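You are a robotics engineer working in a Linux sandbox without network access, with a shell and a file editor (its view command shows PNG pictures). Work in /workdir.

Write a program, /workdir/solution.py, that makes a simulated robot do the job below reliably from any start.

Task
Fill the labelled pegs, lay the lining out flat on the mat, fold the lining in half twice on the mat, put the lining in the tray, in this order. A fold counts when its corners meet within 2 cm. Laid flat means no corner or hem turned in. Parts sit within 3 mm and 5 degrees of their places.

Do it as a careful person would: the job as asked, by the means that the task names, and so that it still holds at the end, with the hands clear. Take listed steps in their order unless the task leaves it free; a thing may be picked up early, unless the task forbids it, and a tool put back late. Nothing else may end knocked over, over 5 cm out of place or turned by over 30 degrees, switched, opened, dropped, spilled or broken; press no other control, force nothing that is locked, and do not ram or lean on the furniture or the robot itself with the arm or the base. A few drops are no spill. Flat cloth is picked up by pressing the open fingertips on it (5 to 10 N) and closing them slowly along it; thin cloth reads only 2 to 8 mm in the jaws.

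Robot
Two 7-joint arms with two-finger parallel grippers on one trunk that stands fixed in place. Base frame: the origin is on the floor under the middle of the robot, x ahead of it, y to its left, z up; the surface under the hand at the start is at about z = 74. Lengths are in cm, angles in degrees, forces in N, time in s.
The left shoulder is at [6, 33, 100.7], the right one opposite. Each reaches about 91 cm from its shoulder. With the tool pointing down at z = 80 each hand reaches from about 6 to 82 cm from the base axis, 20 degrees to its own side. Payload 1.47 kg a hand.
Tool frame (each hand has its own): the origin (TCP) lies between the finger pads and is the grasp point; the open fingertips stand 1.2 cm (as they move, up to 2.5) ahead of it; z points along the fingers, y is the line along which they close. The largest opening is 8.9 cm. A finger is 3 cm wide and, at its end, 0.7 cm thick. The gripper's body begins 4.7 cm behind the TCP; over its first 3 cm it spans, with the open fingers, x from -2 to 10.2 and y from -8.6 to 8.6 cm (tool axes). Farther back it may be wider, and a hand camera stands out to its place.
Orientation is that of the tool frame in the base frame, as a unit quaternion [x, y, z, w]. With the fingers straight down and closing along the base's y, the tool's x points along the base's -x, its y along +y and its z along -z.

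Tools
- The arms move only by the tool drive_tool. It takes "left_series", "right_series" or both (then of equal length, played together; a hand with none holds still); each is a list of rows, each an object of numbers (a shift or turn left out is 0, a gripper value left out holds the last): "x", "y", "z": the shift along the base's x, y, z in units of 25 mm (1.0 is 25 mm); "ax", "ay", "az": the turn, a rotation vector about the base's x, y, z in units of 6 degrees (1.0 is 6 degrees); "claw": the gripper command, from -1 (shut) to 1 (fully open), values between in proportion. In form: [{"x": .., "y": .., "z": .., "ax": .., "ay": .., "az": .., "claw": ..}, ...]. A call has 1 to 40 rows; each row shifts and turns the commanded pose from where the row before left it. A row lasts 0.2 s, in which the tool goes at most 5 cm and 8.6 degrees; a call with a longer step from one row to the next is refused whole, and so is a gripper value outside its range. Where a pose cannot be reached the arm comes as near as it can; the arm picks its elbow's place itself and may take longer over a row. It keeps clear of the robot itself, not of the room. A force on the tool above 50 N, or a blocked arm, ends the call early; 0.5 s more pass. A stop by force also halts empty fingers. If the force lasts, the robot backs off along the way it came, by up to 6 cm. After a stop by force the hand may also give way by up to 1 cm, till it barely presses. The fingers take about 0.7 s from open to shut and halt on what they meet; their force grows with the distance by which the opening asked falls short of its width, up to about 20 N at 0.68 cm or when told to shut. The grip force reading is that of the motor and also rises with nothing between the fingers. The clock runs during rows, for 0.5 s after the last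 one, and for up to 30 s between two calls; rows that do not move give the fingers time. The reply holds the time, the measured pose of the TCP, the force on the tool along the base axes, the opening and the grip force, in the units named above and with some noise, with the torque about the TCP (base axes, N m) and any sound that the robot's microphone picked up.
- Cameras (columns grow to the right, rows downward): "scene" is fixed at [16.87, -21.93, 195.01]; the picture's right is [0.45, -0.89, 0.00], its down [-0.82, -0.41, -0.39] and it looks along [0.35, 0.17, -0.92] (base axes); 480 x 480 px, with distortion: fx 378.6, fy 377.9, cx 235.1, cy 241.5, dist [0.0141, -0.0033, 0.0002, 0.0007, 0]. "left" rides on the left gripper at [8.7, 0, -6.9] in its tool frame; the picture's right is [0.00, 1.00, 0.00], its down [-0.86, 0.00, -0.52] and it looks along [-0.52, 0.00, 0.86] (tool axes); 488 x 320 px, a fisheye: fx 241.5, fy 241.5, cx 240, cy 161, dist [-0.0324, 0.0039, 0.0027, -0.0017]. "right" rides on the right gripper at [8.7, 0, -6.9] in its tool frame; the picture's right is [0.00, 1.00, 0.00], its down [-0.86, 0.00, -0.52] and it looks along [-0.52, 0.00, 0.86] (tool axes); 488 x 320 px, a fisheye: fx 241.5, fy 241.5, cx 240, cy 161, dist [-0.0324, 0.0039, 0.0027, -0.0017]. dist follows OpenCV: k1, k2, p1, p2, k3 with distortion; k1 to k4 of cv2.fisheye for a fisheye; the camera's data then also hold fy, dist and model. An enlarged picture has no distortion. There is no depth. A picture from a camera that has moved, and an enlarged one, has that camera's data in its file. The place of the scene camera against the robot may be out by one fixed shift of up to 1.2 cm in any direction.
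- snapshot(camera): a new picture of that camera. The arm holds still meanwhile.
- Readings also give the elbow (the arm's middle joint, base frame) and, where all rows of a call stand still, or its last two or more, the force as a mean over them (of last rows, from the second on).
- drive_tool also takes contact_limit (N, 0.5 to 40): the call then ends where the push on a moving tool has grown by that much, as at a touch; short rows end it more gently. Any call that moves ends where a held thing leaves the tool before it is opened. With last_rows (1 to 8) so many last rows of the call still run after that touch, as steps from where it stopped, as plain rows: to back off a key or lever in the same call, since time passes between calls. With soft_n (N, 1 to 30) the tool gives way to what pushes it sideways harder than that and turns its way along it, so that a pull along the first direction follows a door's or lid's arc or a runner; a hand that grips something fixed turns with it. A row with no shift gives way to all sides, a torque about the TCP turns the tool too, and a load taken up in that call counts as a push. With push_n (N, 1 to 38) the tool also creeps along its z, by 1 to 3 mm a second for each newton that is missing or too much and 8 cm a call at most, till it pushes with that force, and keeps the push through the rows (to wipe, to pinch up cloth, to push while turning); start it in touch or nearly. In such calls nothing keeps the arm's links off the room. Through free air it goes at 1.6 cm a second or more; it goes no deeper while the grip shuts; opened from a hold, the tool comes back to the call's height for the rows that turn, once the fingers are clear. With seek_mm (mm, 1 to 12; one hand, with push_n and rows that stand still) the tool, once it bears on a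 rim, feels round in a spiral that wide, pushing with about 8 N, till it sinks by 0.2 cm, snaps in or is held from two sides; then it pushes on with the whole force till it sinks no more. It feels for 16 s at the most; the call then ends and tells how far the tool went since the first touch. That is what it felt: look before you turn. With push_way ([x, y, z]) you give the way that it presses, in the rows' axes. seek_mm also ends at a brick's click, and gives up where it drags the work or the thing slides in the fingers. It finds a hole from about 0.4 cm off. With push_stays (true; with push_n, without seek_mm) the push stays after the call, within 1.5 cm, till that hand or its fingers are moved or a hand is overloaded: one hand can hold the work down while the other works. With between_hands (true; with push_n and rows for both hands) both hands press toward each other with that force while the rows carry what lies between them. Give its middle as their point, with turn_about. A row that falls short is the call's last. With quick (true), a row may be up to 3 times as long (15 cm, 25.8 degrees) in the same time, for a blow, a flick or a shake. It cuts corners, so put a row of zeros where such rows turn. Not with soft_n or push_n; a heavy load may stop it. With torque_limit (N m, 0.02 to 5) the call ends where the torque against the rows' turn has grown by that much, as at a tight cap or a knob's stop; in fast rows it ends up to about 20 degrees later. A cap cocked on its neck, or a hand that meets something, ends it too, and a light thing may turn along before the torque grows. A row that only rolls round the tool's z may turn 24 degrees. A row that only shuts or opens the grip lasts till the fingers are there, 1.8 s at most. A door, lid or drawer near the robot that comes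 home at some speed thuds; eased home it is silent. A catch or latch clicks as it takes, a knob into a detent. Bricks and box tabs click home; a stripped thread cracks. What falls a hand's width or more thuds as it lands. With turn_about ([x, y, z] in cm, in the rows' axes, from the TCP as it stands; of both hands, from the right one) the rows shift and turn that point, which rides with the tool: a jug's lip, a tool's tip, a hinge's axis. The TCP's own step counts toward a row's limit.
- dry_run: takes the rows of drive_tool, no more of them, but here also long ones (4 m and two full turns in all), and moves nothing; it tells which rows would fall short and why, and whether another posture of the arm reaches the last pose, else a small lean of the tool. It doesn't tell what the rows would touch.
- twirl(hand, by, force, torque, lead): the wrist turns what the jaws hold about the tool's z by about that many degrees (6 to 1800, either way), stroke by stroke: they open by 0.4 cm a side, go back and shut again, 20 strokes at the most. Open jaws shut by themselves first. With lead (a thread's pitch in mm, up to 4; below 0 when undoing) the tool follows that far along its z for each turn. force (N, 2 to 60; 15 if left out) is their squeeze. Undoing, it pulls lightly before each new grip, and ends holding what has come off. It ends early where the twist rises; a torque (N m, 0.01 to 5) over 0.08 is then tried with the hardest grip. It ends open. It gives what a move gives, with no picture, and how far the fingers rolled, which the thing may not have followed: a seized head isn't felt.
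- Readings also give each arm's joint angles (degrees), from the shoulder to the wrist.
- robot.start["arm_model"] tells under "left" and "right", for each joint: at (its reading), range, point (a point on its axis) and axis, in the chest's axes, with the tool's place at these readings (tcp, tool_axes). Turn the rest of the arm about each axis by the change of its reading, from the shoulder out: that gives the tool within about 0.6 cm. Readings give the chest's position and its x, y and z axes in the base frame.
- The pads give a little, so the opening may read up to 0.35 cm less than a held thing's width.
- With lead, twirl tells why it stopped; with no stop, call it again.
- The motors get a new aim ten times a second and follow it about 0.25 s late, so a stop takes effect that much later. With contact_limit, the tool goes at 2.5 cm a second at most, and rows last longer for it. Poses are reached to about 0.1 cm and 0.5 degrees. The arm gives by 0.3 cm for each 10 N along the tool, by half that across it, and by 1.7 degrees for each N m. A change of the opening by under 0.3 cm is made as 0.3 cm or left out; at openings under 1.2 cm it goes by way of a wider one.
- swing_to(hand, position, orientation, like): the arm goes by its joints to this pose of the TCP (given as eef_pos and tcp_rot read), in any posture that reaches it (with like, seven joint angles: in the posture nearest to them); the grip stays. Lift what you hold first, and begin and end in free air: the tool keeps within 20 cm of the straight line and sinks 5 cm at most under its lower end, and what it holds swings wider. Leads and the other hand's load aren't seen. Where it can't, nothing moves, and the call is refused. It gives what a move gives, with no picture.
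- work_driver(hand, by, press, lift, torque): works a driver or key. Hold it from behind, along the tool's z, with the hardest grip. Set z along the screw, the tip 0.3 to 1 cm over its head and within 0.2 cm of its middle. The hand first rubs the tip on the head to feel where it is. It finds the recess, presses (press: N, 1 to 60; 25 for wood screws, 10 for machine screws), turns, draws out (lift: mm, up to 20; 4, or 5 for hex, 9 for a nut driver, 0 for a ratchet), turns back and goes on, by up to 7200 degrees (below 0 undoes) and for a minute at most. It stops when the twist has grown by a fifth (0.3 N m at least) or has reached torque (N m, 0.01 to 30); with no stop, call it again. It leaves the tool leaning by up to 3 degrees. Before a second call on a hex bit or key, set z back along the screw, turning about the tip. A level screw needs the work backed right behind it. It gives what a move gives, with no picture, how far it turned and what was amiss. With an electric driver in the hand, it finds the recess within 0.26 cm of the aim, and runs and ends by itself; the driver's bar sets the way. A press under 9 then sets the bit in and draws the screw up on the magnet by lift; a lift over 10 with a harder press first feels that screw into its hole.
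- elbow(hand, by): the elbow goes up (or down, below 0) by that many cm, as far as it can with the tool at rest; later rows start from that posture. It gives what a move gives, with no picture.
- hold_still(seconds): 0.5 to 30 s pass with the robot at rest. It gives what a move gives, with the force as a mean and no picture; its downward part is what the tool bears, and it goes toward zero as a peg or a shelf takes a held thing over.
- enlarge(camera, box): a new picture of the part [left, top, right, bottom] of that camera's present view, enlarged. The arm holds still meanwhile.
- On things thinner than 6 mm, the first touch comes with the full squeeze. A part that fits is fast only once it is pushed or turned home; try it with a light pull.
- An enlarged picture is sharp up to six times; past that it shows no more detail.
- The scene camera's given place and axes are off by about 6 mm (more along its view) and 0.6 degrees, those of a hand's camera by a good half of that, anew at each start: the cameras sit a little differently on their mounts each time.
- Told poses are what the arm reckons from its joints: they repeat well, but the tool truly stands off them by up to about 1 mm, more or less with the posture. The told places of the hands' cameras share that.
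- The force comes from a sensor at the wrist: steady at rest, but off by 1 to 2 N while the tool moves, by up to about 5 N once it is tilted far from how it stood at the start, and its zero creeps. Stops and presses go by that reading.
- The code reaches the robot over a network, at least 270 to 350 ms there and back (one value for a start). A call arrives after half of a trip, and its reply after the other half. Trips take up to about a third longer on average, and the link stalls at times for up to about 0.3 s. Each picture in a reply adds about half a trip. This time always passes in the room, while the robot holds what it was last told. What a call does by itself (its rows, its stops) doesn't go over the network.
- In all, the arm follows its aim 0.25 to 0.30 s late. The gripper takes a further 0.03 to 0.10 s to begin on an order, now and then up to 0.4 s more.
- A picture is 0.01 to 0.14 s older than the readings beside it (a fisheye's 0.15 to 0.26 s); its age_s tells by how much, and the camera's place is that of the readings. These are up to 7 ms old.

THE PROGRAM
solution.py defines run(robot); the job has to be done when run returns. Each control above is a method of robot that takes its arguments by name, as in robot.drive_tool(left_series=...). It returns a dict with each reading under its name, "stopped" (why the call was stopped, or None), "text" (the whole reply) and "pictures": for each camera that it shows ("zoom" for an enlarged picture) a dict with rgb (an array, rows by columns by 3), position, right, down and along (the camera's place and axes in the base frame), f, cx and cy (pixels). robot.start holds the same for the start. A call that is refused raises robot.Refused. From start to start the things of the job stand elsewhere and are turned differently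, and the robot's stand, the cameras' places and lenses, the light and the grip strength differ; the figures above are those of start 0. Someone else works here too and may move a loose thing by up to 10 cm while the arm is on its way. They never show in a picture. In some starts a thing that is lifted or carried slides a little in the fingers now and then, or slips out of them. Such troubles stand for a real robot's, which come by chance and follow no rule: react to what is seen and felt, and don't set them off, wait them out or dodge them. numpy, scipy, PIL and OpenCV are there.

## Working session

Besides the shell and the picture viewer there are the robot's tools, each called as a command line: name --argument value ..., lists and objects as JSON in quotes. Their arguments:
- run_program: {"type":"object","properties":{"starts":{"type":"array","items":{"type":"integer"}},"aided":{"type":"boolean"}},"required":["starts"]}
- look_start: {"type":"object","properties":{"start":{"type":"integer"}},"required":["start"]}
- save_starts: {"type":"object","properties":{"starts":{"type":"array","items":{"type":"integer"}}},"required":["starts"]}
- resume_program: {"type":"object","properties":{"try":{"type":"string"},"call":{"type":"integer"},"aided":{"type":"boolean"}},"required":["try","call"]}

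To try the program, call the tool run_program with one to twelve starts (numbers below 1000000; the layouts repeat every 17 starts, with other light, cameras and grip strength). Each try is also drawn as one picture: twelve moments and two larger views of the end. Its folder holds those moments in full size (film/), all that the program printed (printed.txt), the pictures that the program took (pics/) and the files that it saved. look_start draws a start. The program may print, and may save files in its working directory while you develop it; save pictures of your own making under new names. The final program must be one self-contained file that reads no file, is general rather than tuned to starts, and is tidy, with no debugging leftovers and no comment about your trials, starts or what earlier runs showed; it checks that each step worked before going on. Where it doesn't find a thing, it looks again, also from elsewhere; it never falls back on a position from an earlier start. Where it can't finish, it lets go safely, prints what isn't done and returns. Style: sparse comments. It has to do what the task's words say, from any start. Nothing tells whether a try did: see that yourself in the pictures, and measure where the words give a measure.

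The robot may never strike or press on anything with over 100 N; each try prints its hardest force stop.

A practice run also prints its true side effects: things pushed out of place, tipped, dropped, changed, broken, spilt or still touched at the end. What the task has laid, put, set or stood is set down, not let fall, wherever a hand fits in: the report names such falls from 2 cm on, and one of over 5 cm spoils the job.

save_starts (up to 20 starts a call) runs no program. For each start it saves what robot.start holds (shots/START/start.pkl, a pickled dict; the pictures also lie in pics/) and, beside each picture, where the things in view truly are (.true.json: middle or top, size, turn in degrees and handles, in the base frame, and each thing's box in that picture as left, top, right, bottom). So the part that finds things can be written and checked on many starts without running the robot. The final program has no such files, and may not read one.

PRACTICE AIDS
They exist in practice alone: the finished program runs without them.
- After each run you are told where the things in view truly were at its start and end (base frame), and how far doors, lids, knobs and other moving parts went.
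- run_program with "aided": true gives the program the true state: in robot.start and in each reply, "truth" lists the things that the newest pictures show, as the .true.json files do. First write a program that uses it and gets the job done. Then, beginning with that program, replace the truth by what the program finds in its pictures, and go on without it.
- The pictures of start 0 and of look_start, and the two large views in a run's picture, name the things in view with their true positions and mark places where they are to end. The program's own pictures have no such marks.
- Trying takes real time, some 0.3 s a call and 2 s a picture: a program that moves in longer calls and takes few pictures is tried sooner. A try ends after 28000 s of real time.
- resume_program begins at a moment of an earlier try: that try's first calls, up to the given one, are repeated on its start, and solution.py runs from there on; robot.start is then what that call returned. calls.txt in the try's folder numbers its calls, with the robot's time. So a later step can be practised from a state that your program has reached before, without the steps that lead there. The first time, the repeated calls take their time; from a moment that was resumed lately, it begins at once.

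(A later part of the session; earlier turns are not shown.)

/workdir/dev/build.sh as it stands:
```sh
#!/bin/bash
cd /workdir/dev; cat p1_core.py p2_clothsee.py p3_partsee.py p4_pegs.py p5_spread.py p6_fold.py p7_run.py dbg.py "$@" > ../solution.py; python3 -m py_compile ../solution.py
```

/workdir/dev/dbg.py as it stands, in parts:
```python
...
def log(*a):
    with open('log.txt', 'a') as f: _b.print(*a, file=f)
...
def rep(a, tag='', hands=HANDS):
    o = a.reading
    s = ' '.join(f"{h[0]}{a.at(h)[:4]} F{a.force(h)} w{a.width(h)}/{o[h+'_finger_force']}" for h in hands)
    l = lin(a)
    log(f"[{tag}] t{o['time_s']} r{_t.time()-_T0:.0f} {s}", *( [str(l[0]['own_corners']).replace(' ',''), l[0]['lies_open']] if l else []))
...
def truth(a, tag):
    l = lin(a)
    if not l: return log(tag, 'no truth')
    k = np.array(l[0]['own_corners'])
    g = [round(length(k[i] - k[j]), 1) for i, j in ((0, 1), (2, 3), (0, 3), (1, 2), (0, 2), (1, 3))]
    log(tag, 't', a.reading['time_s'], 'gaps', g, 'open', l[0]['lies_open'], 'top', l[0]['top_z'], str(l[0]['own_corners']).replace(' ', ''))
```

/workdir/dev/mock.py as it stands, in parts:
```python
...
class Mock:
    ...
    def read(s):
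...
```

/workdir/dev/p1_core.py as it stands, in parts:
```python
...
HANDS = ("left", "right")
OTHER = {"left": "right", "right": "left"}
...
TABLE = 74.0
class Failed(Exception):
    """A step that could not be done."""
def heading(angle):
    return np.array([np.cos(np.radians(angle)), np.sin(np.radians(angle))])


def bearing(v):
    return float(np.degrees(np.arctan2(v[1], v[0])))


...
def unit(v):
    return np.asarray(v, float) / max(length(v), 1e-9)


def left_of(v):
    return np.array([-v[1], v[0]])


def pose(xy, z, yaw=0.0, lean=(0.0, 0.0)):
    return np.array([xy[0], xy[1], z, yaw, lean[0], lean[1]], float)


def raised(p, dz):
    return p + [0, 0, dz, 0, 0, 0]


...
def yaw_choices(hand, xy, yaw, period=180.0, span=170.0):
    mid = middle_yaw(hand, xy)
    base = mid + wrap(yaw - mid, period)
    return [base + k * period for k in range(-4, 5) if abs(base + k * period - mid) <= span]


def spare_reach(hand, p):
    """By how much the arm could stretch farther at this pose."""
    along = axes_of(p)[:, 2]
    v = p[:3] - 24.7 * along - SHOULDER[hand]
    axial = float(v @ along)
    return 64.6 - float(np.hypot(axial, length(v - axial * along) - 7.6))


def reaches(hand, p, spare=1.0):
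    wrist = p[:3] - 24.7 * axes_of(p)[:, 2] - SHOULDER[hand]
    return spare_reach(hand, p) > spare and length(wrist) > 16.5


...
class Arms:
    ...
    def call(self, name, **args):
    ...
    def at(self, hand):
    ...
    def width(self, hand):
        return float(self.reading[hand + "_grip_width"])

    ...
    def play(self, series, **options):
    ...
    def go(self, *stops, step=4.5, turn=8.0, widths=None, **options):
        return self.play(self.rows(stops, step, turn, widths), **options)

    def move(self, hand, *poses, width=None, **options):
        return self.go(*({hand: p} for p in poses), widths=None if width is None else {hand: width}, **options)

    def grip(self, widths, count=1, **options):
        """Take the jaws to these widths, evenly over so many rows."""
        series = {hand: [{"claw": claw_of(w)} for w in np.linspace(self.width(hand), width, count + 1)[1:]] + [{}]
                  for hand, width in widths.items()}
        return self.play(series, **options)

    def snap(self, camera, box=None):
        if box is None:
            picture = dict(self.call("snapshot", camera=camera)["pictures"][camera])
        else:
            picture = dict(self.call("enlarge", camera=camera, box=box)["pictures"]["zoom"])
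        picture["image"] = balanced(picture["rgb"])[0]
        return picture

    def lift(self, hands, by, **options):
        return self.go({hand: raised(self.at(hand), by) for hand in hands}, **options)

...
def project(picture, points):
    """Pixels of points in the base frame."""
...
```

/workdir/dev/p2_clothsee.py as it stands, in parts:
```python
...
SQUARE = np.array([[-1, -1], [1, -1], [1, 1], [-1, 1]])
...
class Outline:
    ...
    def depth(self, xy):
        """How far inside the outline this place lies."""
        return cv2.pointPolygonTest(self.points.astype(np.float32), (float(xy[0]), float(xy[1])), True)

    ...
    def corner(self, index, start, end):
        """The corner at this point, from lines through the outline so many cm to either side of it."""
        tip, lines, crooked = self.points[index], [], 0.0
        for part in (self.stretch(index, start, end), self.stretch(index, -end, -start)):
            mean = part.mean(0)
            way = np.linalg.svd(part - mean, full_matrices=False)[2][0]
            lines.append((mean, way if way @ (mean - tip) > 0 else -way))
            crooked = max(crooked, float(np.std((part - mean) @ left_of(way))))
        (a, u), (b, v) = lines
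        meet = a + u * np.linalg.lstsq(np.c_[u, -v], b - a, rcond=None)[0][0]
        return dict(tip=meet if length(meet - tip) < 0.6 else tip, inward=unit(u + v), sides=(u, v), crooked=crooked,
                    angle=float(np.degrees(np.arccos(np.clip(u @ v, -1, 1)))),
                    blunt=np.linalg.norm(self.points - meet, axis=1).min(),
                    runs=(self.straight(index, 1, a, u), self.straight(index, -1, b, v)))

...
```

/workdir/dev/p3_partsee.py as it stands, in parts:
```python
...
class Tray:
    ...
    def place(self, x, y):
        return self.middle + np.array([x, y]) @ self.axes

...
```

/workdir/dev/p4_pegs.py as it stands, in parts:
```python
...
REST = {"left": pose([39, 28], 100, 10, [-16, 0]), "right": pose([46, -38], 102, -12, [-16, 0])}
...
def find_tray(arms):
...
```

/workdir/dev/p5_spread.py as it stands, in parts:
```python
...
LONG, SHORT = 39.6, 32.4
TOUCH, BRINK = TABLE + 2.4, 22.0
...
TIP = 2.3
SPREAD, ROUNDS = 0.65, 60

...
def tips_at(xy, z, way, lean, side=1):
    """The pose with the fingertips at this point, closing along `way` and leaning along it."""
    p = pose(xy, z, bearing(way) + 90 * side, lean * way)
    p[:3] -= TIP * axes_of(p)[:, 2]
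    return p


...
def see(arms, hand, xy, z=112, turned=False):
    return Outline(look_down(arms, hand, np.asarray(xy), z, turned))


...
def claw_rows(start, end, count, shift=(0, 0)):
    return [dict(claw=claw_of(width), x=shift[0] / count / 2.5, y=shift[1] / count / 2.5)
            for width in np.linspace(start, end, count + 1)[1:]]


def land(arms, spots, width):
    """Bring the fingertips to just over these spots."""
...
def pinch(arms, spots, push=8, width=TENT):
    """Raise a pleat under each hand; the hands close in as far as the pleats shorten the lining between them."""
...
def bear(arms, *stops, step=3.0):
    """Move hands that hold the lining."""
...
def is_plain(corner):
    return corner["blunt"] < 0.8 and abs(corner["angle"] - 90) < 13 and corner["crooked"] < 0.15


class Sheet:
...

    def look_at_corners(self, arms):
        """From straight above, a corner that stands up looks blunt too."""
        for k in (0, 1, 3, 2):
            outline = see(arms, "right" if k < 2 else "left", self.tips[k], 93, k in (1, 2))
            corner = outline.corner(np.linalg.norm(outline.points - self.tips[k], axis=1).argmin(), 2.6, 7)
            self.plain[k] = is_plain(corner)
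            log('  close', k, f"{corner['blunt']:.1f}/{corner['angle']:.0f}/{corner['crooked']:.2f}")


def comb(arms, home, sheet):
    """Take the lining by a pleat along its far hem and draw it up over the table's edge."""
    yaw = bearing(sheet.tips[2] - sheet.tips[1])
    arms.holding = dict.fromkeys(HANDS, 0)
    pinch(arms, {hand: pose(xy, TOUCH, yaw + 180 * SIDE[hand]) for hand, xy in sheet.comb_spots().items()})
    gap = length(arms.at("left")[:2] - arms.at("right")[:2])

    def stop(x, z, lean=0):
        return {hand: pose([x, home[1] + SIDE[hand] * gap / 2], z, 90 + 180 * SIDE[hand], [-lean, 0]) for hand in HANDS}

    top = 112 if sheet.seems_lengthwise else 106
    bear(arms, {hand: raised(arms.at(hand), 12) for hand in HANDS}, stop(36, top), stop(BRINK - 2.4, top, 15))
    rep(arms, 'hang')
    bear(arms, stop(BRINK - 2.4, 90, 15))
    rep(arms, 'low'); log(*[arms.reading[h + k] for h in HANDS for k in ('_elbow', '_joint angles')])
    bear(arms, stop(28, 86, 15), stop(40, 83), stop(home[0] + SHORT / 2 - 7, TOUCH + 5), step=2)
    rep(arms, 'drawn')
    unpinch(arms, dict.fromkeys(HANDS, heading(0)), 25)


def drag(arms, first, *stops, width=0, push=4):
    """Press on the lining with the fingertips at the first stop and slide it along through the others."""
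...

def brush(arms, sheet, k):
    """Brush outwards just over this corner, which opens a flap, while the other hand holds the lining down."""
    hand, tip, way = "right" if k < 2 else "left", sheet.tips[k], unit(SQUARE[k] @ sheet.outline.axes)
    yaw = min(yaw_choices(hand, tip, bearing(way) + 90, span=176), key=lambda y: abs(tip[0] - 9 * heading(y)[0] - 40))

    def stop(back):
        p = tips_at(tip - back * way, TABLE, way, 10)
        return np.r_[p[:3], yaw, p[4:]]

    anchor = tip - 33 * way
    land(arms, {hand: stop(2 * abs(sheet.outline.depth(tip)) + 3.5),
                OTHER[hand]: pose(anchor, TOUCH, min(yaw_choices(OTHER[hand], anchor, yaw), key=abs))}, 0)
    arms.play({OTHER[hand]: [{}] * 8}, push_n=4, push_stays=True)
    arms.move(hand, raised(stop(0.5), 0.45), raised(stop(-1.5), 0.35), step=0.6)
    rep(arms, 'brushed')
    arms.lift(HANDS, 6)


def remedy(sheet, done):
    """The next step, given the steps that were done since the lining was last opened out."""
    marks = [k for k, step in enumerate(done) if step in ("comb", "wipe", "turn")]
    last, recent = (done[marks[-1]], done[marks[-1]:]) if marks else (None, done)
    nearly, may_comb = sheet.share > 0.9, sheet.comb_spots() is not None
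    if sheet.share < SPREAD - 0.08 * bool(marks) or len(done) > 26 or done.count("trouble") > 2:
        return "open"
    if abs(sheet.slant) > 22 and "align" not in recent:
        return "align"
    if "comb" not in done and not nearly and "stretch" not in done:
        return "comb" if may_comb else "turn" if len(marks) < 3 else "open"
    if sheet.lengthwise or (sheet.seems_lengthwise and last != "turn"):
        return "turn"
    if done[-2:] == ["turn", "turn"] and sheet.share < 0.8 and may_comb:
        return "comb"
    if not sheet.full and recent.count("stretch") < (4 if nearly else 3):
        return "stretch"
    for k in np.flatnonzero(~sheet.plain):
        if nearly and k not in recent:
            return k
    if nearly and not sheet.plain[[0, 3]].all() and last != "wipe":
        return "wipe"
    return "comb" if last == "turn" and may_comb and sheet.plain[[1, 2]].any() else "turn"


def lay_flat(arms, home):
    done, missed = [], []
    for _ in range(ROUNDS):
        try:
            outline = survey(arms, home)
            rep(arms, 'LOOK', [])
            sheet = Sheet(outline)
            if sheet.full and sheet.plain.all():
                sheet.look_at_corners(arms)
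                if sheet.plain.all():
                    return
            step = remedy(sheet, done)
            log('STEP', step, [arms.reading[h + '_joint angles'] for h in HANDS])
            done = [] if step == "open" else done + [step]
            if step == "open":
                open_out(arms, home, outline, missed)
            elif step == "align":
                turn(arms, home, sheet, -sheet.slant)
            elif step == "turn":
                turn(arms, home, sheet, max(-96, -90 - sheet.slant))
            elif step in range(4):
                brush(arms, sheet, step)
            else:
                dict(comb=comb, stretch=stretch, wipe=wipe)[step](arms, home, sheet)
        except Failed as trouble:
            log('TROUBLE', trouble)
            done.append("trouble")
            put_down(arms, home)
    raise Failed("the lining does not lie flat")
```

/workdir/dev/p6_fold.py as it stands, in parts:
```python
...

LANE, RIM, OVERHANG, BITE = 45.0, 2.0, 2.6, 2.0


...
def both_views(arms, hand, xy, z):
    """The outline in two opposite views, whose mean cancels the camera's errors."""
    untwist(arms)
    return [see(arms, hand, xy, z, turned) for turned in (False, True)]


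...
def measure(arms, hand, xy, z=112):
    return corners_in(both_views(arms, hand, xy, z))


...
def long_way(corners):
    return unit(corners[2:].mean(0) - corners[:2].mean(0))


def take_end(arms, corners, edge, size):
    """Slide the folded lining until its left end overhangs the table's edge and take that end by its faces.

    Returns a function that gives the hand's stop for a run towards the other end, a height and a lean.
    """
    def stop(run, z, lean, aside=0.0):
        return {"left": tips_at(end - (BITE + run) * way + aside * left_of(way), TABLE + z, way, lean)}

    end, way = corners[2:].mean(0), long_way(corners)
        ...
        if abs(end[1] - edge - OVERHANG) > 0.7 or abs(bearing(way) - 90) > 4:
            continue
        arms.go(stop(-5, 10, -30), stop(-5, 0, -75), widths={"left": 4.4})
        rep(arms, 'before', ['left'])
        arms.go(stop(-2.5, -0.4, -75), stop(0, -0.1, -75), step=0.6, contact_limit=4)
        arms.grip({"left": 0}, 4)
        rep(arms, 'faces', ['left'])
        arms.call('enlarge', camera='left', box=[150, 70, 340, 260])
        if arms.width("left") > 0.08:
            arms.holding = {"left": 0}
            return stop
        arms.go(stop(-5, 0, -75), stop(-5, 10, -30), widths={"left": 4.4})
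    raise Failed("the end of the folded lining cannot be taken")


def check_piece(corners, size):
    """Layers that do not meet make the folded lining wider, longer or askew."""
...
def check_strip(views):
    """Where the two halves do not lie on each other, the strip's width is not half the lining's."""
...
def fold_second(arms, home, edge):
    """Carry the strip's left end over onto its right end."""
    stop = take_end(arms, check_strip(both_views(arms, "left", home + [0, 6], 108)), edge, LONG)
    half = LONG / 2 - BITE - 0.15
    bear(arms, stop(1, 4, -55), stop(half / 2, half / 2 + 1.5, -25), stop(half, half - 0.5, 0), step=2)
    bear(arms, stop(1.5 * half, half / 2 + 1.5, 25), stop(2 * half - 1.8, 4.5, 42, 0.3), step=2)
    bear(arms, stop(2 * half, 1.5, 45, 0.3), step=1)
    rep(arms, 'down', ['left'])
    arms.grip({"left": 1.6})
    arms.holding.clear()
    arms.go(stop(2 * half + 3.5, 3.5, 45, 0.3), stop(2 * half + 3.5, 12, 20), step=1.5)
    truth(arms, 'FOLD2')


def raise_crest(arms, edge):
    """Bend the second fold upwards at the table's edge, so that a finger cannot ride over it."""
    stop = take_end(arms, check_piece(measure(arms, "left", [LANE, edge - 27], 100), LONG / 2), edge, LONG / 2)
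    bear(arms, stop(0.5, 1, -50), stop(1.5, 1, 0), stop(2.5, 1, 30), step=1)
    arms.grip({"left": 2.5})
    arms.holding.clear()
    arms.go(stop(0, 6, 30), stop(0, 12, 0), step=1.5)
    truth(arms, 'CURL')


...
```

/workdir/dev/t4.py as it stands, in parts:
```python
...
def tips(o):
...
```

```bash
cd /workdir; cp dev/p6_fold.py dev/old6_p6.py; cp dev/p5_spread.py dev/old6_p5.py
python3 - <<'E'
p='dev/p2_clothsee.py'; t=open(p).read()
t=t.replace('''inward=unit(u + v), sides=(u, v), crooked=crooked,
                    angle=''','''meet=meet, inward=unit(u + v), sides=(u, v),
                    crooked=crooked, angle=''')
open(p,'w').write(t)

p='dev/p5_spread.py'; t=open(p).read()
a=t.index('    def look_at_corners'); b=t.index('def comb(')
t=t[:a].rstrip()+'\n\n\n'+t[b:]
a=t.index('def brush('); b=t.index('def remedy(')
t=t[:a]+'''def yaw_across(hand, tip, way):
    """The yaw at which the jaws close along this way, with the camera towards the middle of the mat."""
    return min(yaw_choices(hand, tip, bearing(way) + 90, span=176), key=lambda y: abs(tip[0] - 9 * heading(y)[0] - 40))


def brush(arms, sheet, k):
    """Brush outwards just over this corner, which opens a flap, while the other hand holds the lining down."""
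    hand, tip, way = "right" if k < 2 else "left", sheet.tips[k], unit(SQUARE[k] @ sheet.outline.axes)
    yaw = yaw_across(hand, tip, way)

    def stop(back):
        p = tips_at(tip - back * way, TABLE, way, 10)
        return np.r_[p[:3], yaw, p[4:]]

    anchor = tip - 33 * way
    land(arms, {hand: stop(2 * abs(sheet.outline.depth(tip)) + 3.5),
                OTHER[hand]: pose(anchor, TOUCH, min(yaw_choices(OTHER[hand], anchor, yaw), key=abs))}, 0)
    arms.play({OTHER[hand]: [{}] * 8}, push_n=4, push_stays=True)
    arms.move(hand, raised(stop(0.5), 0.45), raised(stop(-1.5), 0.35), step=0.6)
    rep(arms, 'brushed')
    arms.lift(HANDS, 6)


def uncurl(arms, hand, corner, inset, squeeze):
    """Stroke a corner that curls up flat, and bend it the other way with a small pleat that is opened again."""
    tip, way = corner["meet"], corner["inward"]
    yaw = yaw_across(hand, tip, way)
    land(arms, {hand: pose(tip + 6 * way, TOUCH, yaw)}, 2.5)
    arms.move(hand, pose(tip + inset * way, TOUCH + 0.4, yaw), step=0.6)
    rep(arms, 'stroked', [hand])
    arms.play({hand: [{}] * 7 + claw_rows(2.5, 2.5 - squeeze, 2) + [{}] * 3}, push_n=6)
    rep(arms, 'pleated', [hand]); arms.call('enlarge', camera=hand, box=[170, 110, 320, 240])
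    arms.play({hand: claw_rows(2.5 - squeeze, 3, 3) + [{}] * 2}, push_n=6)
    arms.lift([hand], 5)
    rep(arms, 'uncurled', [hand])


def settle_corners(arms, sheet):
    """Look at each corner from straight above, where one that curls up looks blunt, and uncurl it."""
    for k in (0, 1, 3, 2):
        hand = "right" if k < 2 else "left"
        for attempt in ((2.35, 0.9), (2.1, 1.2), (2.7, 1.2), None):
            outline = see(arms, hand, sheet.tips[k], 93, k in (1, 2))
            corner = outline.corner(np.linalg.norm(outline.points - sheet.tips[k], axis=1).argmin(), 2.6, 7)
            rep(arms, 'CLOSE', []); log('  close', k, f"{corner['blunt']:.2f}/{corner['angle']:.0f}/{corner['crooked']:.2f}", corner['meet'], attempt)
            if attempt is None or not CURLED < corner["blunt"] < 2:
                break
            uncurl(arms, hand, corner, *attempt)
        sheet.plain[k] = is_plain(corner)


'''+t[b:]
t=t.replace("sheet.look_at_corners(arms)","settle_corners(arms, sheet)").replace("SPREAD, ROUNDS = 0.65, 60","SPREAD, CURLED, ROUNDS = 0.65, 0.55, 60")
open(p,'w').write(t)

p='dev/p6_fold.py'; t=open(p).read()
t=t.replace("half = LONG / 2 - BITE - 0.15","half = LONG / 2 - BITE").replace(", 0.3)",", 0.15)")
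t=t.replace("def take_end(arms, corners, edge, size):","def take_end(arms, corners, edge, size, offset=0.0):")
t=t.replace("+ aside * left_of(way)","+ (offset + aside) * left_of(way)")
t=t.replace('if arms.width("left") > 0.08:','if arms.width("left") > (0.2 if size == LONG else 0.4):')
a=t.index('def raise_crest')
t=t[:a]+'''def bring_to_tray(arms, edge):
    """Take the folded lining by its second fold and draw that end over the tray's wall, as far as the arm reaches."""
    tray = find_tray(arms)
    at_edge = take_end(arms, check_piece(measure(arms, "left", [LANE, edge - 27], 100), LONG / 2), edge, LONG / 2)
    free = LONG / 2 - BITE

    def stop(y, z, most):
        poses = [tips_at(tray.place(-3.8, y), TABLE + z, tray.axes[1], lean) for lean in range(most, -41, -2)]
        return {"left": next((p for p in poses if spare_reach("left", p) > 2.6), poses[-1])}

    bear(arms, at_edge(1, 4, -55), at_edge(5, 13, -25), {**at_edge(13, free + 2, 0), "right": ASIDE}, step=2)
    rep(arms, 'hung', ['left'])
    bear(arms, stop(47, free + 2, 0), stop(41.5, free - 0.7, 0), stop(35, free - 5.2, 14), stop(27, 7, 30), stop(21, 6, 30), step=2)
    rep(arms, 'trailing', ['left']); truth(arms, 'FLIP')
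    bear(arms, stop(15, 6, 30), stop(9, 5.5, 30), stop(6, 4, 30), stop(4.5, 2.2, 30), step=1.5)
    rep(arms, 'laid', ['left']); log(arms.at('left'), arms.reading['left_joint angles'])
    arms.grip({"left": 2.2})
    arms.holding.clear()
    arms.go(stop(4.5, 7, 30), stop(10, 14, 0), step=1.5)
    arms.move("left", REST["left"])
    truth(arms, 'OVER')


def put_in_tray(arms, edge):
    """Press on the end that lies in the tray and slide the rest in after it."""
    bring_to_tray(arms, edge)
    for _ in range(5):
        tray = find_tray(arms)
        corners = measure(arms, "right", tray.place(-3.8, 3), 102)
        local = (corners - tray.well) @ tray.axes.T
        truth(arms, 'TRAY'); log('in well', str(local).replace('\\n', ''), tray.middle)
        if (abs(local) < [10.2, 11.4]).all():
            return check_piece(corners, LONG / 2)
        end, way = corners[:2].mean(0), long_way(corners)
        back = np.clip(7.5 - local[:2, 1].mean() - 3.5, 3.5, LONG / 4)
        if local[:2, 1].mean() > 6 or abs(local[:2, 0]).max() > 13:
            break
        drag(arms, {"right": pose(end + back * way, TOUCH + 1, bearing(way) - 180)},
             {"right": pose(tray.place(-3.8, back - LONG / 4), TOUCH + 1, tray.yaw - 90)}, width=7, push=4)
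    raise Failed("the lining is not in the tray")
'''
t=t.replace("LANE, RIM, OVERHANG, BITE = 45.0, 2.0, 2.6, 2.0","LANE, RIM, OVERHANG, BITE = 45.0, 2.0, 2.6, 2.0\nASIDE = pose([38, -62], 104, -45)")
open(p,'w').write(t)
E
cat > dev/e43.py <<'E'
class _Late(BaseException): pass
_survey = survey
def survey(arms, home):
    if arms.reading['time_s'] > 900: raise _Late()
    return _survey(arms, home)
CURLED = 0.42
def fold_second(arms, home, edge):
    offset = [0.0, 2.0][int(arms.robot.start['left_eef_pos'][0] * 100) % 2]
    log('OFFSET', offset)
    stop = take_end(arms, check_strip(both_views(arms, "left", home + [0, 6], 108)), edge, LONG, offset)
    half = LONG / 2 - BITE
    eye = pose([42, edge - 72], 90, -270, [0, 35])
    arms.move('right', pose(eye, 102, -270))
    arms.move('right', eye)
    def peek(tag):
        pic = arms.snap('right')
        u, v = project(pic, arms.at('left')[:3] - [0, 0, 2])
        arms.call('enlarge', camera='right', box=[int(np.clip(x, 0, m)) for x, m in zip((u - 75, v - 50, u + 75, v + 50), (487, 319, 487, 319))])
        rep(arms, tag, ['left'])
    bear(arms, stop(1, 4, -55), stop(half / 2, half / 2 + 1.5, -25), stop(half, half - 0.5, 0), step=2)
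    peek('peek')
    bear(arms, stop(1.5 * half, half / 2 + 1.5, 25), step=2)
    peek('peek')
    bear(arms, stop(2 * half - 1.8, 4.5, 42, 0.15), step=2)
    peek('peek')
    bear(arms, stop(2 * half, 1.5, 45, 0.15), step=1)
    peek('down')
    arms.grip({"left": 1.6})
    arms.holding.clear()
    arms.go(stop(2 * half + 3.5, 3.5, 45, 0.15), stop(2 * half + 3.5, 12, 20), step=1.5)
    arms.move('right', pose(eye, 102, -270))
    truth(arms, 'FOLD2')
_put = put_in_tray
def put_in_tray(arms, edge):
    try: _put(arms, edge)
    except Failed as e:
        log('ANEW', e); raise _Late()
_run = run
def run(robot):
    try:
        _run(robot)
    except _Late:
        print('LATE')
    except Exception:
        import traceback; log(traceback.format_exc()); print(traceback.format_exc()[-600:])
    print(round(_t.time()-_T0))
E
dev/build.sh e43.py; cat dev/t6.py; sed -n 1,200p dev/mock.py
```

```text
import sys; sys.path.insert(0,'/workdir/dev')
from mock import *
g=boot('p1_core.py','p2_clothsee.py','p3_partsee.py','p4_pegs.py','p5_spread.py','p6_fold.py')
g.update(log=lambda *a: print('    ',*a) if '-v' in sys.argv else None, rep=lambda *a:None, truth=lambda *a:None, short=lambda c:'')
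SQ=g['SQUARE']; home=np.array([40,-5.5])
def rect(c,a,b,ang=0): return c+(SQ*[a/2,b/2])@[g['heading'](ang),g['heading'](ang+90)]
def test(name,poly,f):
    m=Mock(g,poly); a=g['Arms'](m)
    try: f(a); print(name,'ok',round(m.t))
    except g['Failed'] as e: print(name,'Failed:',e,round(m.t))
    except Exception: print(name,'CRASH'); traceback.print_exc()
def sh(a): return g['Sheet'](g['survey'](a,home))
flat=rect(home,32.4,39.6)
test('flat',flat,lambda a:g['lay_flat'](a,home))
for n in ('comb','stretch','wipe'): test(n,flat,lambda a:g[n](a,home,sh(a)))
for k in range(4): test(f'brush{k}',flat,lambda a:g['brush'](a,sh(a),np.int64(k)))
test('turn',flat,lambda a:g['turn'](a,home,sh(a),-90))
test('turn2',rect(home,39.6,32.4),lambda a:g['turn'](a,home,sh(a),-90))
test('comb2',rect(home,39.6,32.4),lambda a:g['comb'](a,home,sh(a)))
for ang in (-40,30): test(f'align{ang}',rect(home,30,36,ang),lambda a:(lambda s:g['turn'](a,home,s,-s.slant))(sh(a)))
test('fetch',rect(np.array([38,-30]),16,20),lambda a:g['fetch'](a,home,g['survey'](a,home)))
test('open',rect(home,20,34),lambda a:g['open_out'](a,home,g['survey'](a,home),[]))
test('fold1',flat,lambda a:g['fold_first'](a,home))
test('edge',flat,lambda a:print(g['find_edge'](a,home)))
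test('fold2',rect(np.array([45,46+2.6-19.8]),16.2,39.6),lambda a:g['fold_second'](a,home,46))
test('tray',rect(np.array([45,46+2.6-9.9]),16.2,19.8),lambda a:g['put_in_tray'](a,46))
"""A kinematic stand-in for the robot with drawn pictures, to catch slips in the code."""
import sys, pickle, traceback, copy; sys.path.insert(0,'/workdir/dev')
from off import *
from scipy.spatial.transform import Rotation as R
class Mock:
    class Refused(Exception): pass
    def __init__(s, g, poly):
        s.g=g; s.poly=np.array(poly,float); s.t=0
        s.cam=load('/workdir/start0/pics/000_left.png')
        s.P={h:g['REST'][h][:3].copy() for h in g['HANDS']}; s.R={h:g['axes_of'](g['REST'][h]) for h in g['HANDS']}
        s.yaw={h:g['REST'][h][3] for h in g['HANDS']}; s.w={h:8.9 for h in g['HANDS']}
        s.start=s.read()
    def read(s):
        o=dict(time_s=round(s.t,1),stopped=None,text='')
        for h in s.P:
            o[h+'_eef_pos']=s.P[h].tolist(); o[h+'_tcp_rot']=R.from_matrix(s.R[h]).as_quat().tolist()
            o[h+'_grip_width']=max(s.w[h],0.3); o[h+'_finger_force']=0; o[h+'_wrist_force']=[0,0,0]; o[h+'_elbow']=[0,0,130]
            j=(s.yaw[h]-s.g['middle_yaw'](h,s.P[h]))*s.g['SIDE'][h]
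            if abs(j)>176: print('   J7',h,round(j),s.P[h],round(s.yaw[h]))
            o[h+'_joint angles']=[0]*6+[j]
        return o
    def drive_tool(s,left_series=None,right_series=None,**k):
        assert not(left_series and right_series) or len(left_series)==len(right_series)
        for h,rows in (('left',left_series),('right',right_series)):
            for r in rows or []:
                d=np.array([r.get(c,0) for c in 'xyz'])*2.5; a=np.array([r.get('a'+c,0) for c in 'xyz'])*6
                assert np.linalg.norm(d)<=5 and np.linalg.norm(a)<=8.6,(d,a)
                s.P[h]=s.P[h]+d; s.R[h]=R.from_rotvec(a,degrees=True).as_matrix()@s.R[h]; s.yaw[h]+=a[2]
                if 'claw' in r: assert abs(r['claw'])<=1; s.w[h]=(r['claw']+1)*4.45
        s.t+=0.2*len(left_series or right_series)+0.8
        return s.read()
    def elbow(s,**k): return s.read()
    def snapshot(s,camera):
        p=dict(s.cam); A=s.R[camera]
        p['position']=s.P[camera]+A@[8.7,0,-6.9]; p['right']=A@[0,1,0]; p['down']=A@[-.857,0,-.515]; p['along']=A@[-.515,0,.857]
        px=np.stack(np.meshgrid(np.arange(488),np.arange(320)),-1).astype(float)
        xy=s.g['on_level'](p,px,74.2)[...,:2]
        rgb=np.zeros((320,488,3),np.uint8); rgb[:]=(72,105,91); rgb[xy[...,1]>44]=(200,190,180)
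        rgb[(abs(xy-[41.5,-42])<[15,12.5]).all(-1)]=(60,80,160)
        rgb[s.inside(xy)]=(220,190,40); p['rgb']=rgb
        return dict(s.read(),pictures={camera:p})
    def inside(s,xy):
        m=np.zeros((1500,2000),np.uint8); cv2.fillPoly(m,[np.round((s.poly+[20,100])[:,::-1]*10).astype(np.int32)],1)
        i=np.clip(np.round((xy+[20,100])*10),0,[1499,1999]).astype(int); return m[i[...,0],i[...,1]]>0
    def enlarge(s,camera,box):
        o=s.snapshot(camera); o['pictures']={'zoom':o['pictures'][camera]}; return o
```

```bash
cd /workdir/dev; wc -l p*.py dbg.py e43.py e41.py; cat build.sh; cat e43.py; cat e41.py
```

```text
  233 p1_core.py
  112 p2_clothsee.py
  134 p3_partsee.py
  232 p4_pegs.py
  529 p5_spread.py
  169 p6_fold.py
   51 p7_run.py
   12 picat.py
   29 dbg.py
   46 e43.py
   14 e41.py
 1561 total
#!/bin/bash
cd /workdir/dev; cat p1_core.py p2_clothsee.py p3_partsee.py p4_pegs.py p5_spread.py p6_fold.py p7_run.py dbg.py "$@" > ../solution.py; python3 -m py_compile ../solution.py
class _Late(BaseException): pass
_survey = survey
def survey(arms, home):
    if arms.reading['time_s'] > 900: raise _Late()
    return _survey(arms, home)
CURLED = 0.42
def fold_second(arms, home, edge):
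    offset = [0.0, 2.0][int(arms.robot.start['left_eef_pos'][0] * 100) % 2]
    log('OFFSET', offset)
    stop = take_end(arms, check_strip(both_views(arms, "left", home + [0, 6], 108)), edge, LONG, offset)
    half = LONG / 2 - BITE
    eye = pose([42, edge - 72], 90, -270, [0, 35])
    arms.move('right', pose(eye, 102, -270))
    arms.move('right', eye)
    def peek(tag):
        pic = arms.snap('right')
        u, v = project(pic, arms.at('left')[:3] - [0, 0, 2])
        arms.call('enlarge', camera='right', box=[int(np.clip(x, 0, m)) for x, m in zip((u - 75, v - 50, u + 75, v + 50), (487, 319, 487, 319))])
        rep(arms, tag, ['left'])
    bear(arms, stop(1, 4, -55), stop(half / 2, half / 2 + 1.5, -25), stop(half, half - 0.5, 0), step=2)
    peek('peek')
    bear(arms, stop(1.5 * half, half / 2 + 1.5, 25), step=2)
    peek('peek')
    bear(arms, stop(2 * half - 1.8, 4.5, 42, 0.15), step=2)
    peek('peek')
    bear(arms, stop(2 * half, 1.5, 45, 0.15), step=1)
    peek('down')
    arms.grip({"left": 1.6})
    arms.holding.clear()
    arms.go(stop(2 * half + 3.5, 3.5, 45, 0.15), stop(2 * half + 3.5, 12, 20), step=1.5)
    arms.move('right', pose(eye, 102, -270))
    truth(arms, 'FOLD2')
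_put = put_in_tray
def put_in_tray(arms, edge):
    try: _put(arms, edge)
    except Failed as e:
        log('ANEW', e); raise _Late()
_run = run
def run(robot):
    try:
        _run(robot)
    except _Late:
        print('LATE')
    except Exception:
        import traceback; log(traceback.format_exc()); print(traceback.format_exc()[-600:])
    print(round(_t.time()-_T0))
class _Late(Exception): pass
_survey = survey
def survey(arms, home):
    if arms.reading['time_s'] > 2500: raise _Late()
    return _survey(arms, home)
_run = run
def run(robot):
    try:
        _run(robot)
    except _Late:
        print('LATE')
    except Exception:
        import traceback; log(traceback.format_exc()); print(traceback.format_exc()[-600:])
    print(round(_t.time()-_T0))
```

```bash
cd /workdir/dev; cat p6_fold.py; cat p7_run.py; cat dbg.py
```

```text
# ---------------------------------------------------------------- folding the lining

LANE, RIM, OVERHANG, BITE = 45.0, 2.0, 2.6, 2.0
ASIDE = pose([38, -62], 104, -45)


def find_edge(arms, home):
    """The y of the table's left edge, which lies a rim's width beyond the mat."""
    found = []
    for turned in (False, True):
        picture = look_down(arms, "left", np.array([LANE, home[1] + 49]), 100, turned)
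        plan = Plan(picture, picture["position"][:2], 16, TABLE, 0.1)
        green = ndimage.binary_opening(plan.masks["green"], iterations=3)
        found.append(np.median(np.where(green, plan.grid[..., 1], -np.inf).max(1)[100:220]))
    log('edge', found)
    return np.mean(found) + RIM


def both_views(arms, hand, xy, z):
    """The outline in two opposite views, whose mean cancels the camera's errors."""
    untwist(arms)
    return [see(arms, hand, xy, z, turned) for turned in (False, True)]


def corners_in(views):
    return np.mean([outline.points[outline.outermost()] for outline in views], axis=0)


def measure(arms, hand, xy, z=112):
    return corners_in(both_views(arms, hand, xy, z))


def fold_first(arms, home):
    """Pinch a crest along the middle, lift it until both halves hang free and draw them out on the mat."""
    corners = measure(arms, "right", home)
    log('flat', str(corners).replace('\n', ''), sides_of(corners)); truth(arms, 'FLAT')
    right, left = corners[:2].mean(0), corners[2:].mean(0)
    way = unit(left - right)
    arms.holding = dict.fromkeys(HANDS, 0)
    pinch(arms, {"left": pose(left - 3 * way, TOUCH, bearing(way) + 180),
                 "right": pose(right + 3 * way, TOUCH, bearing(way) - 180)})
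    gap, free = length(arms.at("left")[:2] - arms.at("right")[:2]), TABLE + 0.7 + SHORT / 2

    def stop(x, z, lean=0.0):
        return {hand: pose(home + [x, SIDE[hand] * gap / 2], z, 90 + 180 * SIDE[hand], [-lean, 0]) for hand in HANDS}

    bear(arms, {hand: raised(arms.at(hand), 8) for hand in HANDS}, stop(-12.5, free + 2), step=2.5)
    bear(arms, stop(-7, free - 0.7), stop(-0.5, free - 5.2, 14), stop(7, TABLE + 6, 35), stop(9.5, TABLE + 3.9, 35), step=2)
    arms.grip(dict.fromkeys(HANDS, 3))
    arms.holding.clear()
    arms.go(stop(12, TABLE + 8, 35), stop(9.5, TABLE + 14), step=2)
    truth(arms, 'FOLD1')


def slide(arms, *stops):
    """Press on the folded lining with the open left hand and slide it through these places and yaws."""
    drag(arms, *({"left": pose(xy, TOUCH, yaw)} for xy, yaw in stops), width=7, push=5)


def long_way(corners):
    return unit(corners[2:].mean(0) - corners[:2].mean(0))


def take_end(arms, corners, edge, size, offset=0.0):
    """Slide the folded lining until its left end overhangs the table's edge and take that end by its faces.

    Returns a function that gives the hand's stop for a run towards the other end, a height and a lean.
    """
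    def stop(run, z, lean, aside=0.0):
        return {"left": tips_at(end - (BITE + run) * way + (offset + aside) * left_of(way), TABLE + z, way, lean)}

    end, way = corners[2:].mean(0), long_way(corners)
    for _ in range(4):
        start = end - (OVERHANG + 6.5) * way
        slide(arms, (start, bearing(way) + 90), ([LANE, min(start[1] + 6, edge - 6.5)], 180), ([LANE, edge - 6.5], 180))
        corners = measure(arms, "left", [LANE, edge + OVERHANG - size + 4], 106)
        way = long_way(corners)
        end = corners[:2].mean(0) + size * way
        log('piece', str(corners).replace('\n', ''), sides_of(corners), 'end', end); truth(arms, 'SLIDE')
        if abs(end[1] - edge - OVERHANG) > 0.7 or abs(bearing(way) - 90) > 4:
            continue
        arms.go(stop(-5, 10, -30), stop(-5, 0, -75), widths={"left": 4.4})
        rep(arms, 'before', ['left'])
        arms.go(stop(-2.5, -0.4, -75), stop(0, -0.1, -75), step=0.6, contact_limit=4)
        arms.grip({"left": 0}, 4)
        rep(arms, 'faces', ['left'])
        arms.call('enlarge', camera='left', box=[150, 70, 340, 260])
        if arms.width("left") > (0.2 if size == LONG else 0.4):
            arms.holding = {"left": 0}
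            return stop
        arms.go(stop(-5, 0, -75), stop(-5, 10, -30), widths={"left": 4.4})
    raise Failed("the end of the folded lining cannot be taken")


def check_piece(corners, size):
    """Layers that do not meet make the folded lining wider, longer or askew."""
    excess = sides_of(corners) - [SHORT / 2, size, SHORT / 2, size]
    skew = length(corners[2] - corners[0]) - length(corners[3] - corners[1])
    log('CHECK', excess, round(skew, 1))
    if abs(excess).max() > 2.2:
        raise Failed("the corners of the folded lining do not meet")
    return corners


def check_strip(views):
    """Where the two halves do not lie on each other, the strip's width is not half the lining's."""
    widths = np.mean([outline.spans(0) * LONG / outline.spans(1).mean() for outline in views], axis=0)
    log('WIDTHS', np.round(widths, 2).tolist())
    if abs(widths - SHORT / 2 - 0.15).max() > 0.65:
        raise Failed("the first fold is not in the middle")
    return check_piece(corners_in(views), LONG)


def fold_second(arms, home, edge):
    """Carry the strip's left end over onto its right end."""
    stop = take_end(arms, check_strip(both_views(arms, "left", home + [0, 6], 108)), edge, LONG)
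    half = LONG / 2 - BITE
    bear(arms, stop(1, 4, -55), stop(half / 2, half / 2 + 1.5, -25), stop(half, half - 0.5, 0), step=2)
    bear(arms, stop(1.5 * half, half / 2 + 1.5, 25), stop(2 * half - 1.8, 4.5, 42, 0.15), step=2)
    bear(arms, stop(2 * half, 1.5, 45, 0.15), step=1)
    rep(arms, 'down', ['left'])
    arms.grip({"left": 1.6})
    arms.holding.clear()
    arms.go(stop(2 * half + 3.5, 3.5, 45, 0.15), stop(2 * half + 3.5, 12, 20), step=1.5)
    truth(arms, 'FOLD2')


def bring_to_tray(arms, edge):
    """Take the folded lining by its second fold and draw that end over the tray's wall, as far as the arm reaches."""
    tray = find_tray(arms)
    at_edge = take_end(arms, check_piece(measure(arms, "left", [LANE, edge - 27], 100), LONG / 2), edge, LONG / 2)
    free = LONG / 2 - BITE

    def stop(y, z, most):
        poses = [tips_at(tray.place(-3.8, y), TABLE + z, tray.axes[1], lean) for lean in range(most, -41, -2)]
        return {"left": next((p for p in poses if spare_reach("left", p) > 2.6), poses[-1])}

    bear(arms, at_edge(1, 4, -55), at_edge(5, 13, -25), {**at_edge(13, free + 2, 0), "right": ASIDE}, step=2)
    rep(arms, 'hung', ['left'])
    bear(arms, stop(47, free + 2, 0), stop(41.5, free - 0.7, 0), stop(35, free - 5.2, 14), stop(27, 7, 30), stop(21, 6, 30), step=2)
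    rep(arms, 'trailing', ['left']); truth(arms, 'FLIP')
    bear(arms, stop(15, 6, 30), stop(9, 5.5, 30), stop(6, 4, 30), stop(4.5, 2.2, 30), step=1.5)
    rep(arms, 'laid', ['left']); log(arms.at('left'), arms.reading['left_joint angles'])
    arms.grip({"left": 2.2})
    arms.holding.clear()
    arms.go(stop(4.5, 7, 30), stop(10, 14, 0), step=1.5)
    arms.move("left", REST["left"])
    truth(arms, 'OVER')


def put_in_tray(arms, edge):
    """Press on the end that lies in the tray and slide the rest in after it."""
    bring_to_tray(arms, edge)
    for _ in range(5):
        tray = find_tray(arms)
        corners = measure(arms, "right", tray.place(-3.8, 3), 102)
        local = (corners - tray.well) @ tray.axes.T
        truth(arms, 'TRAY'); log('in well', str(local).replace('\n', ''), tray.middle)
        if (abs(local) < [10.2, 11.4]).all():
            return check_piece(corners, LONG / 2)
        end, way = corners[:2].mean(0), long_way(corners)
        back = np.clip(7.5 - local[:2, 1].mean() - 3.5, 3.5, LONG / 4)
        if local[:2, 1].mean() > 6 or abs(local[:2, 0]).max() > 13:
            break
        drag(arms, {"right": pose(end + back * way, TOUCH + 1, bearing(way) - 180)},
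             {"right": pose(tray.place(-3.8, back - LONG / 4), TOUCH + 1, tray.yaw - 90)}, width=7, push=4)
    raise Failed("the lining is not in the tray")


# ---------------------------------------------------------------- the job

def stow_lining(arms, home, to_do):
    """Lay the lining flat, fold it twice and put it in the tray; where a step fails, begin anew."""
    steps = list(to_do)
    for tries_left in (2, 1, 0):
        to_do[:] = steps
        lay_flat(arms, home)
        to_do.pop(0)
        try:
            edge = find_edge(arms, home)
            fold_first(arms, home)
            fold_second(arms, home, edge)
            to_do.pop(0)
            put_in_tray(arms, edge)
            to_do.pop(0)
            return
        except Failed as trouble:
            log('ANEW', trouble)
            if not tries_left:
                raise
            put_down(arms, home)


def run(robot):
    arms = Arms(robot)
    to_do = ["fill the pegs", "lay the lining flat", "fold it twice", "put it in the tray"]
    try:
        home = np.array([40.0, fill_pegs(arms).middle[1] + 36.5])
        to_do.pop(0)
        board, rim = find_board(arms), home[1] + 51.5
        try:
            move_board(arms, (board[0] + [0, np.clip(home[1] + 30 - board[0][1], 0, 15)], board[1]), rim)
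            log('CLOTH', arms.reading['time_s'])
            stow_lining(arms, home, to_do)
        finally:
            put_down(arms, home)
            to_do.append("put the board back")
            move_board(arms, board, rim)
            to_do.pop()
        if find_tray(arms).pegs:
            to_do.append("fill the pegs")
    except Failed as trouble:
        log('FAILED', trouble)
        print("Stopped:", trouble)
        let_go(arms)
    arms.go(REST)
    if to_do:
        print("Not done:", "; ".join(to_do))


import time as _t, pickle as _pk, builtins as _b
np.set_printoptions(precision=1, suppress=True, linewidth=170)
_T0 = _t.time()
def log(*a):
    with open('log.txt', 'a') as f: _b.print(*a, file=f)
def lin(a):
    return [t for t in a.reading.get('truth', []) if t['name'] == 'lining']
def rep(a, tag='', hands=HANDS):
    o = a.reading
    s = ' '.join(f"{h[0]}{a.at(h)[:4]} F{a.force(h)} w{a.width(h)}/{o[h+'_finger_force']}" for h in hands)
    l = lin(a)
    log(f"[{tag}] t{o['time_s']} r{_t.time()-_T0:.0f} {s}", *( [str(l[0]['own_corners']).replace(' ',''), l[0]['lies_open']] if l else []))
_call = Arms.call
def _logged(self, name, **args):
    r = _call(self, name, **args)
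    for line in r.get('text', '').split('\n'):
        if any(k in line for k in ('out of reach', 'sound', 'heard', 'microphone', 'stopped')) and 'as much as was asked' not in line:
            log('   !!', r.get('time_s'), line[:260])
    return r
Arms.call = _logged
def short(c): return {k: np.round(v, 2 if k == 'crooked' else 1).tolist() for k, v in c.items() if k not in ('sides', 'index', 'blunt')}
def truth(a, tag):
    l = lin(a)
    if not l: return log(tag, 'no truth')
    k = np.array(l[0]['own_corners'])
    g = [round(length(k[i] - k[j]), 1) for i, j in ((0, 1), (2, 3), (0, 3), (1, 2), (0, 2), (1, 3))]
    log(tag, 't', a.reading['time_s'], 'gaps', g, 'open', l[0]['lies_open'], 'top', l[0]['top_z'], str(l[0]['own_corners']).replace(' ', ''))
```

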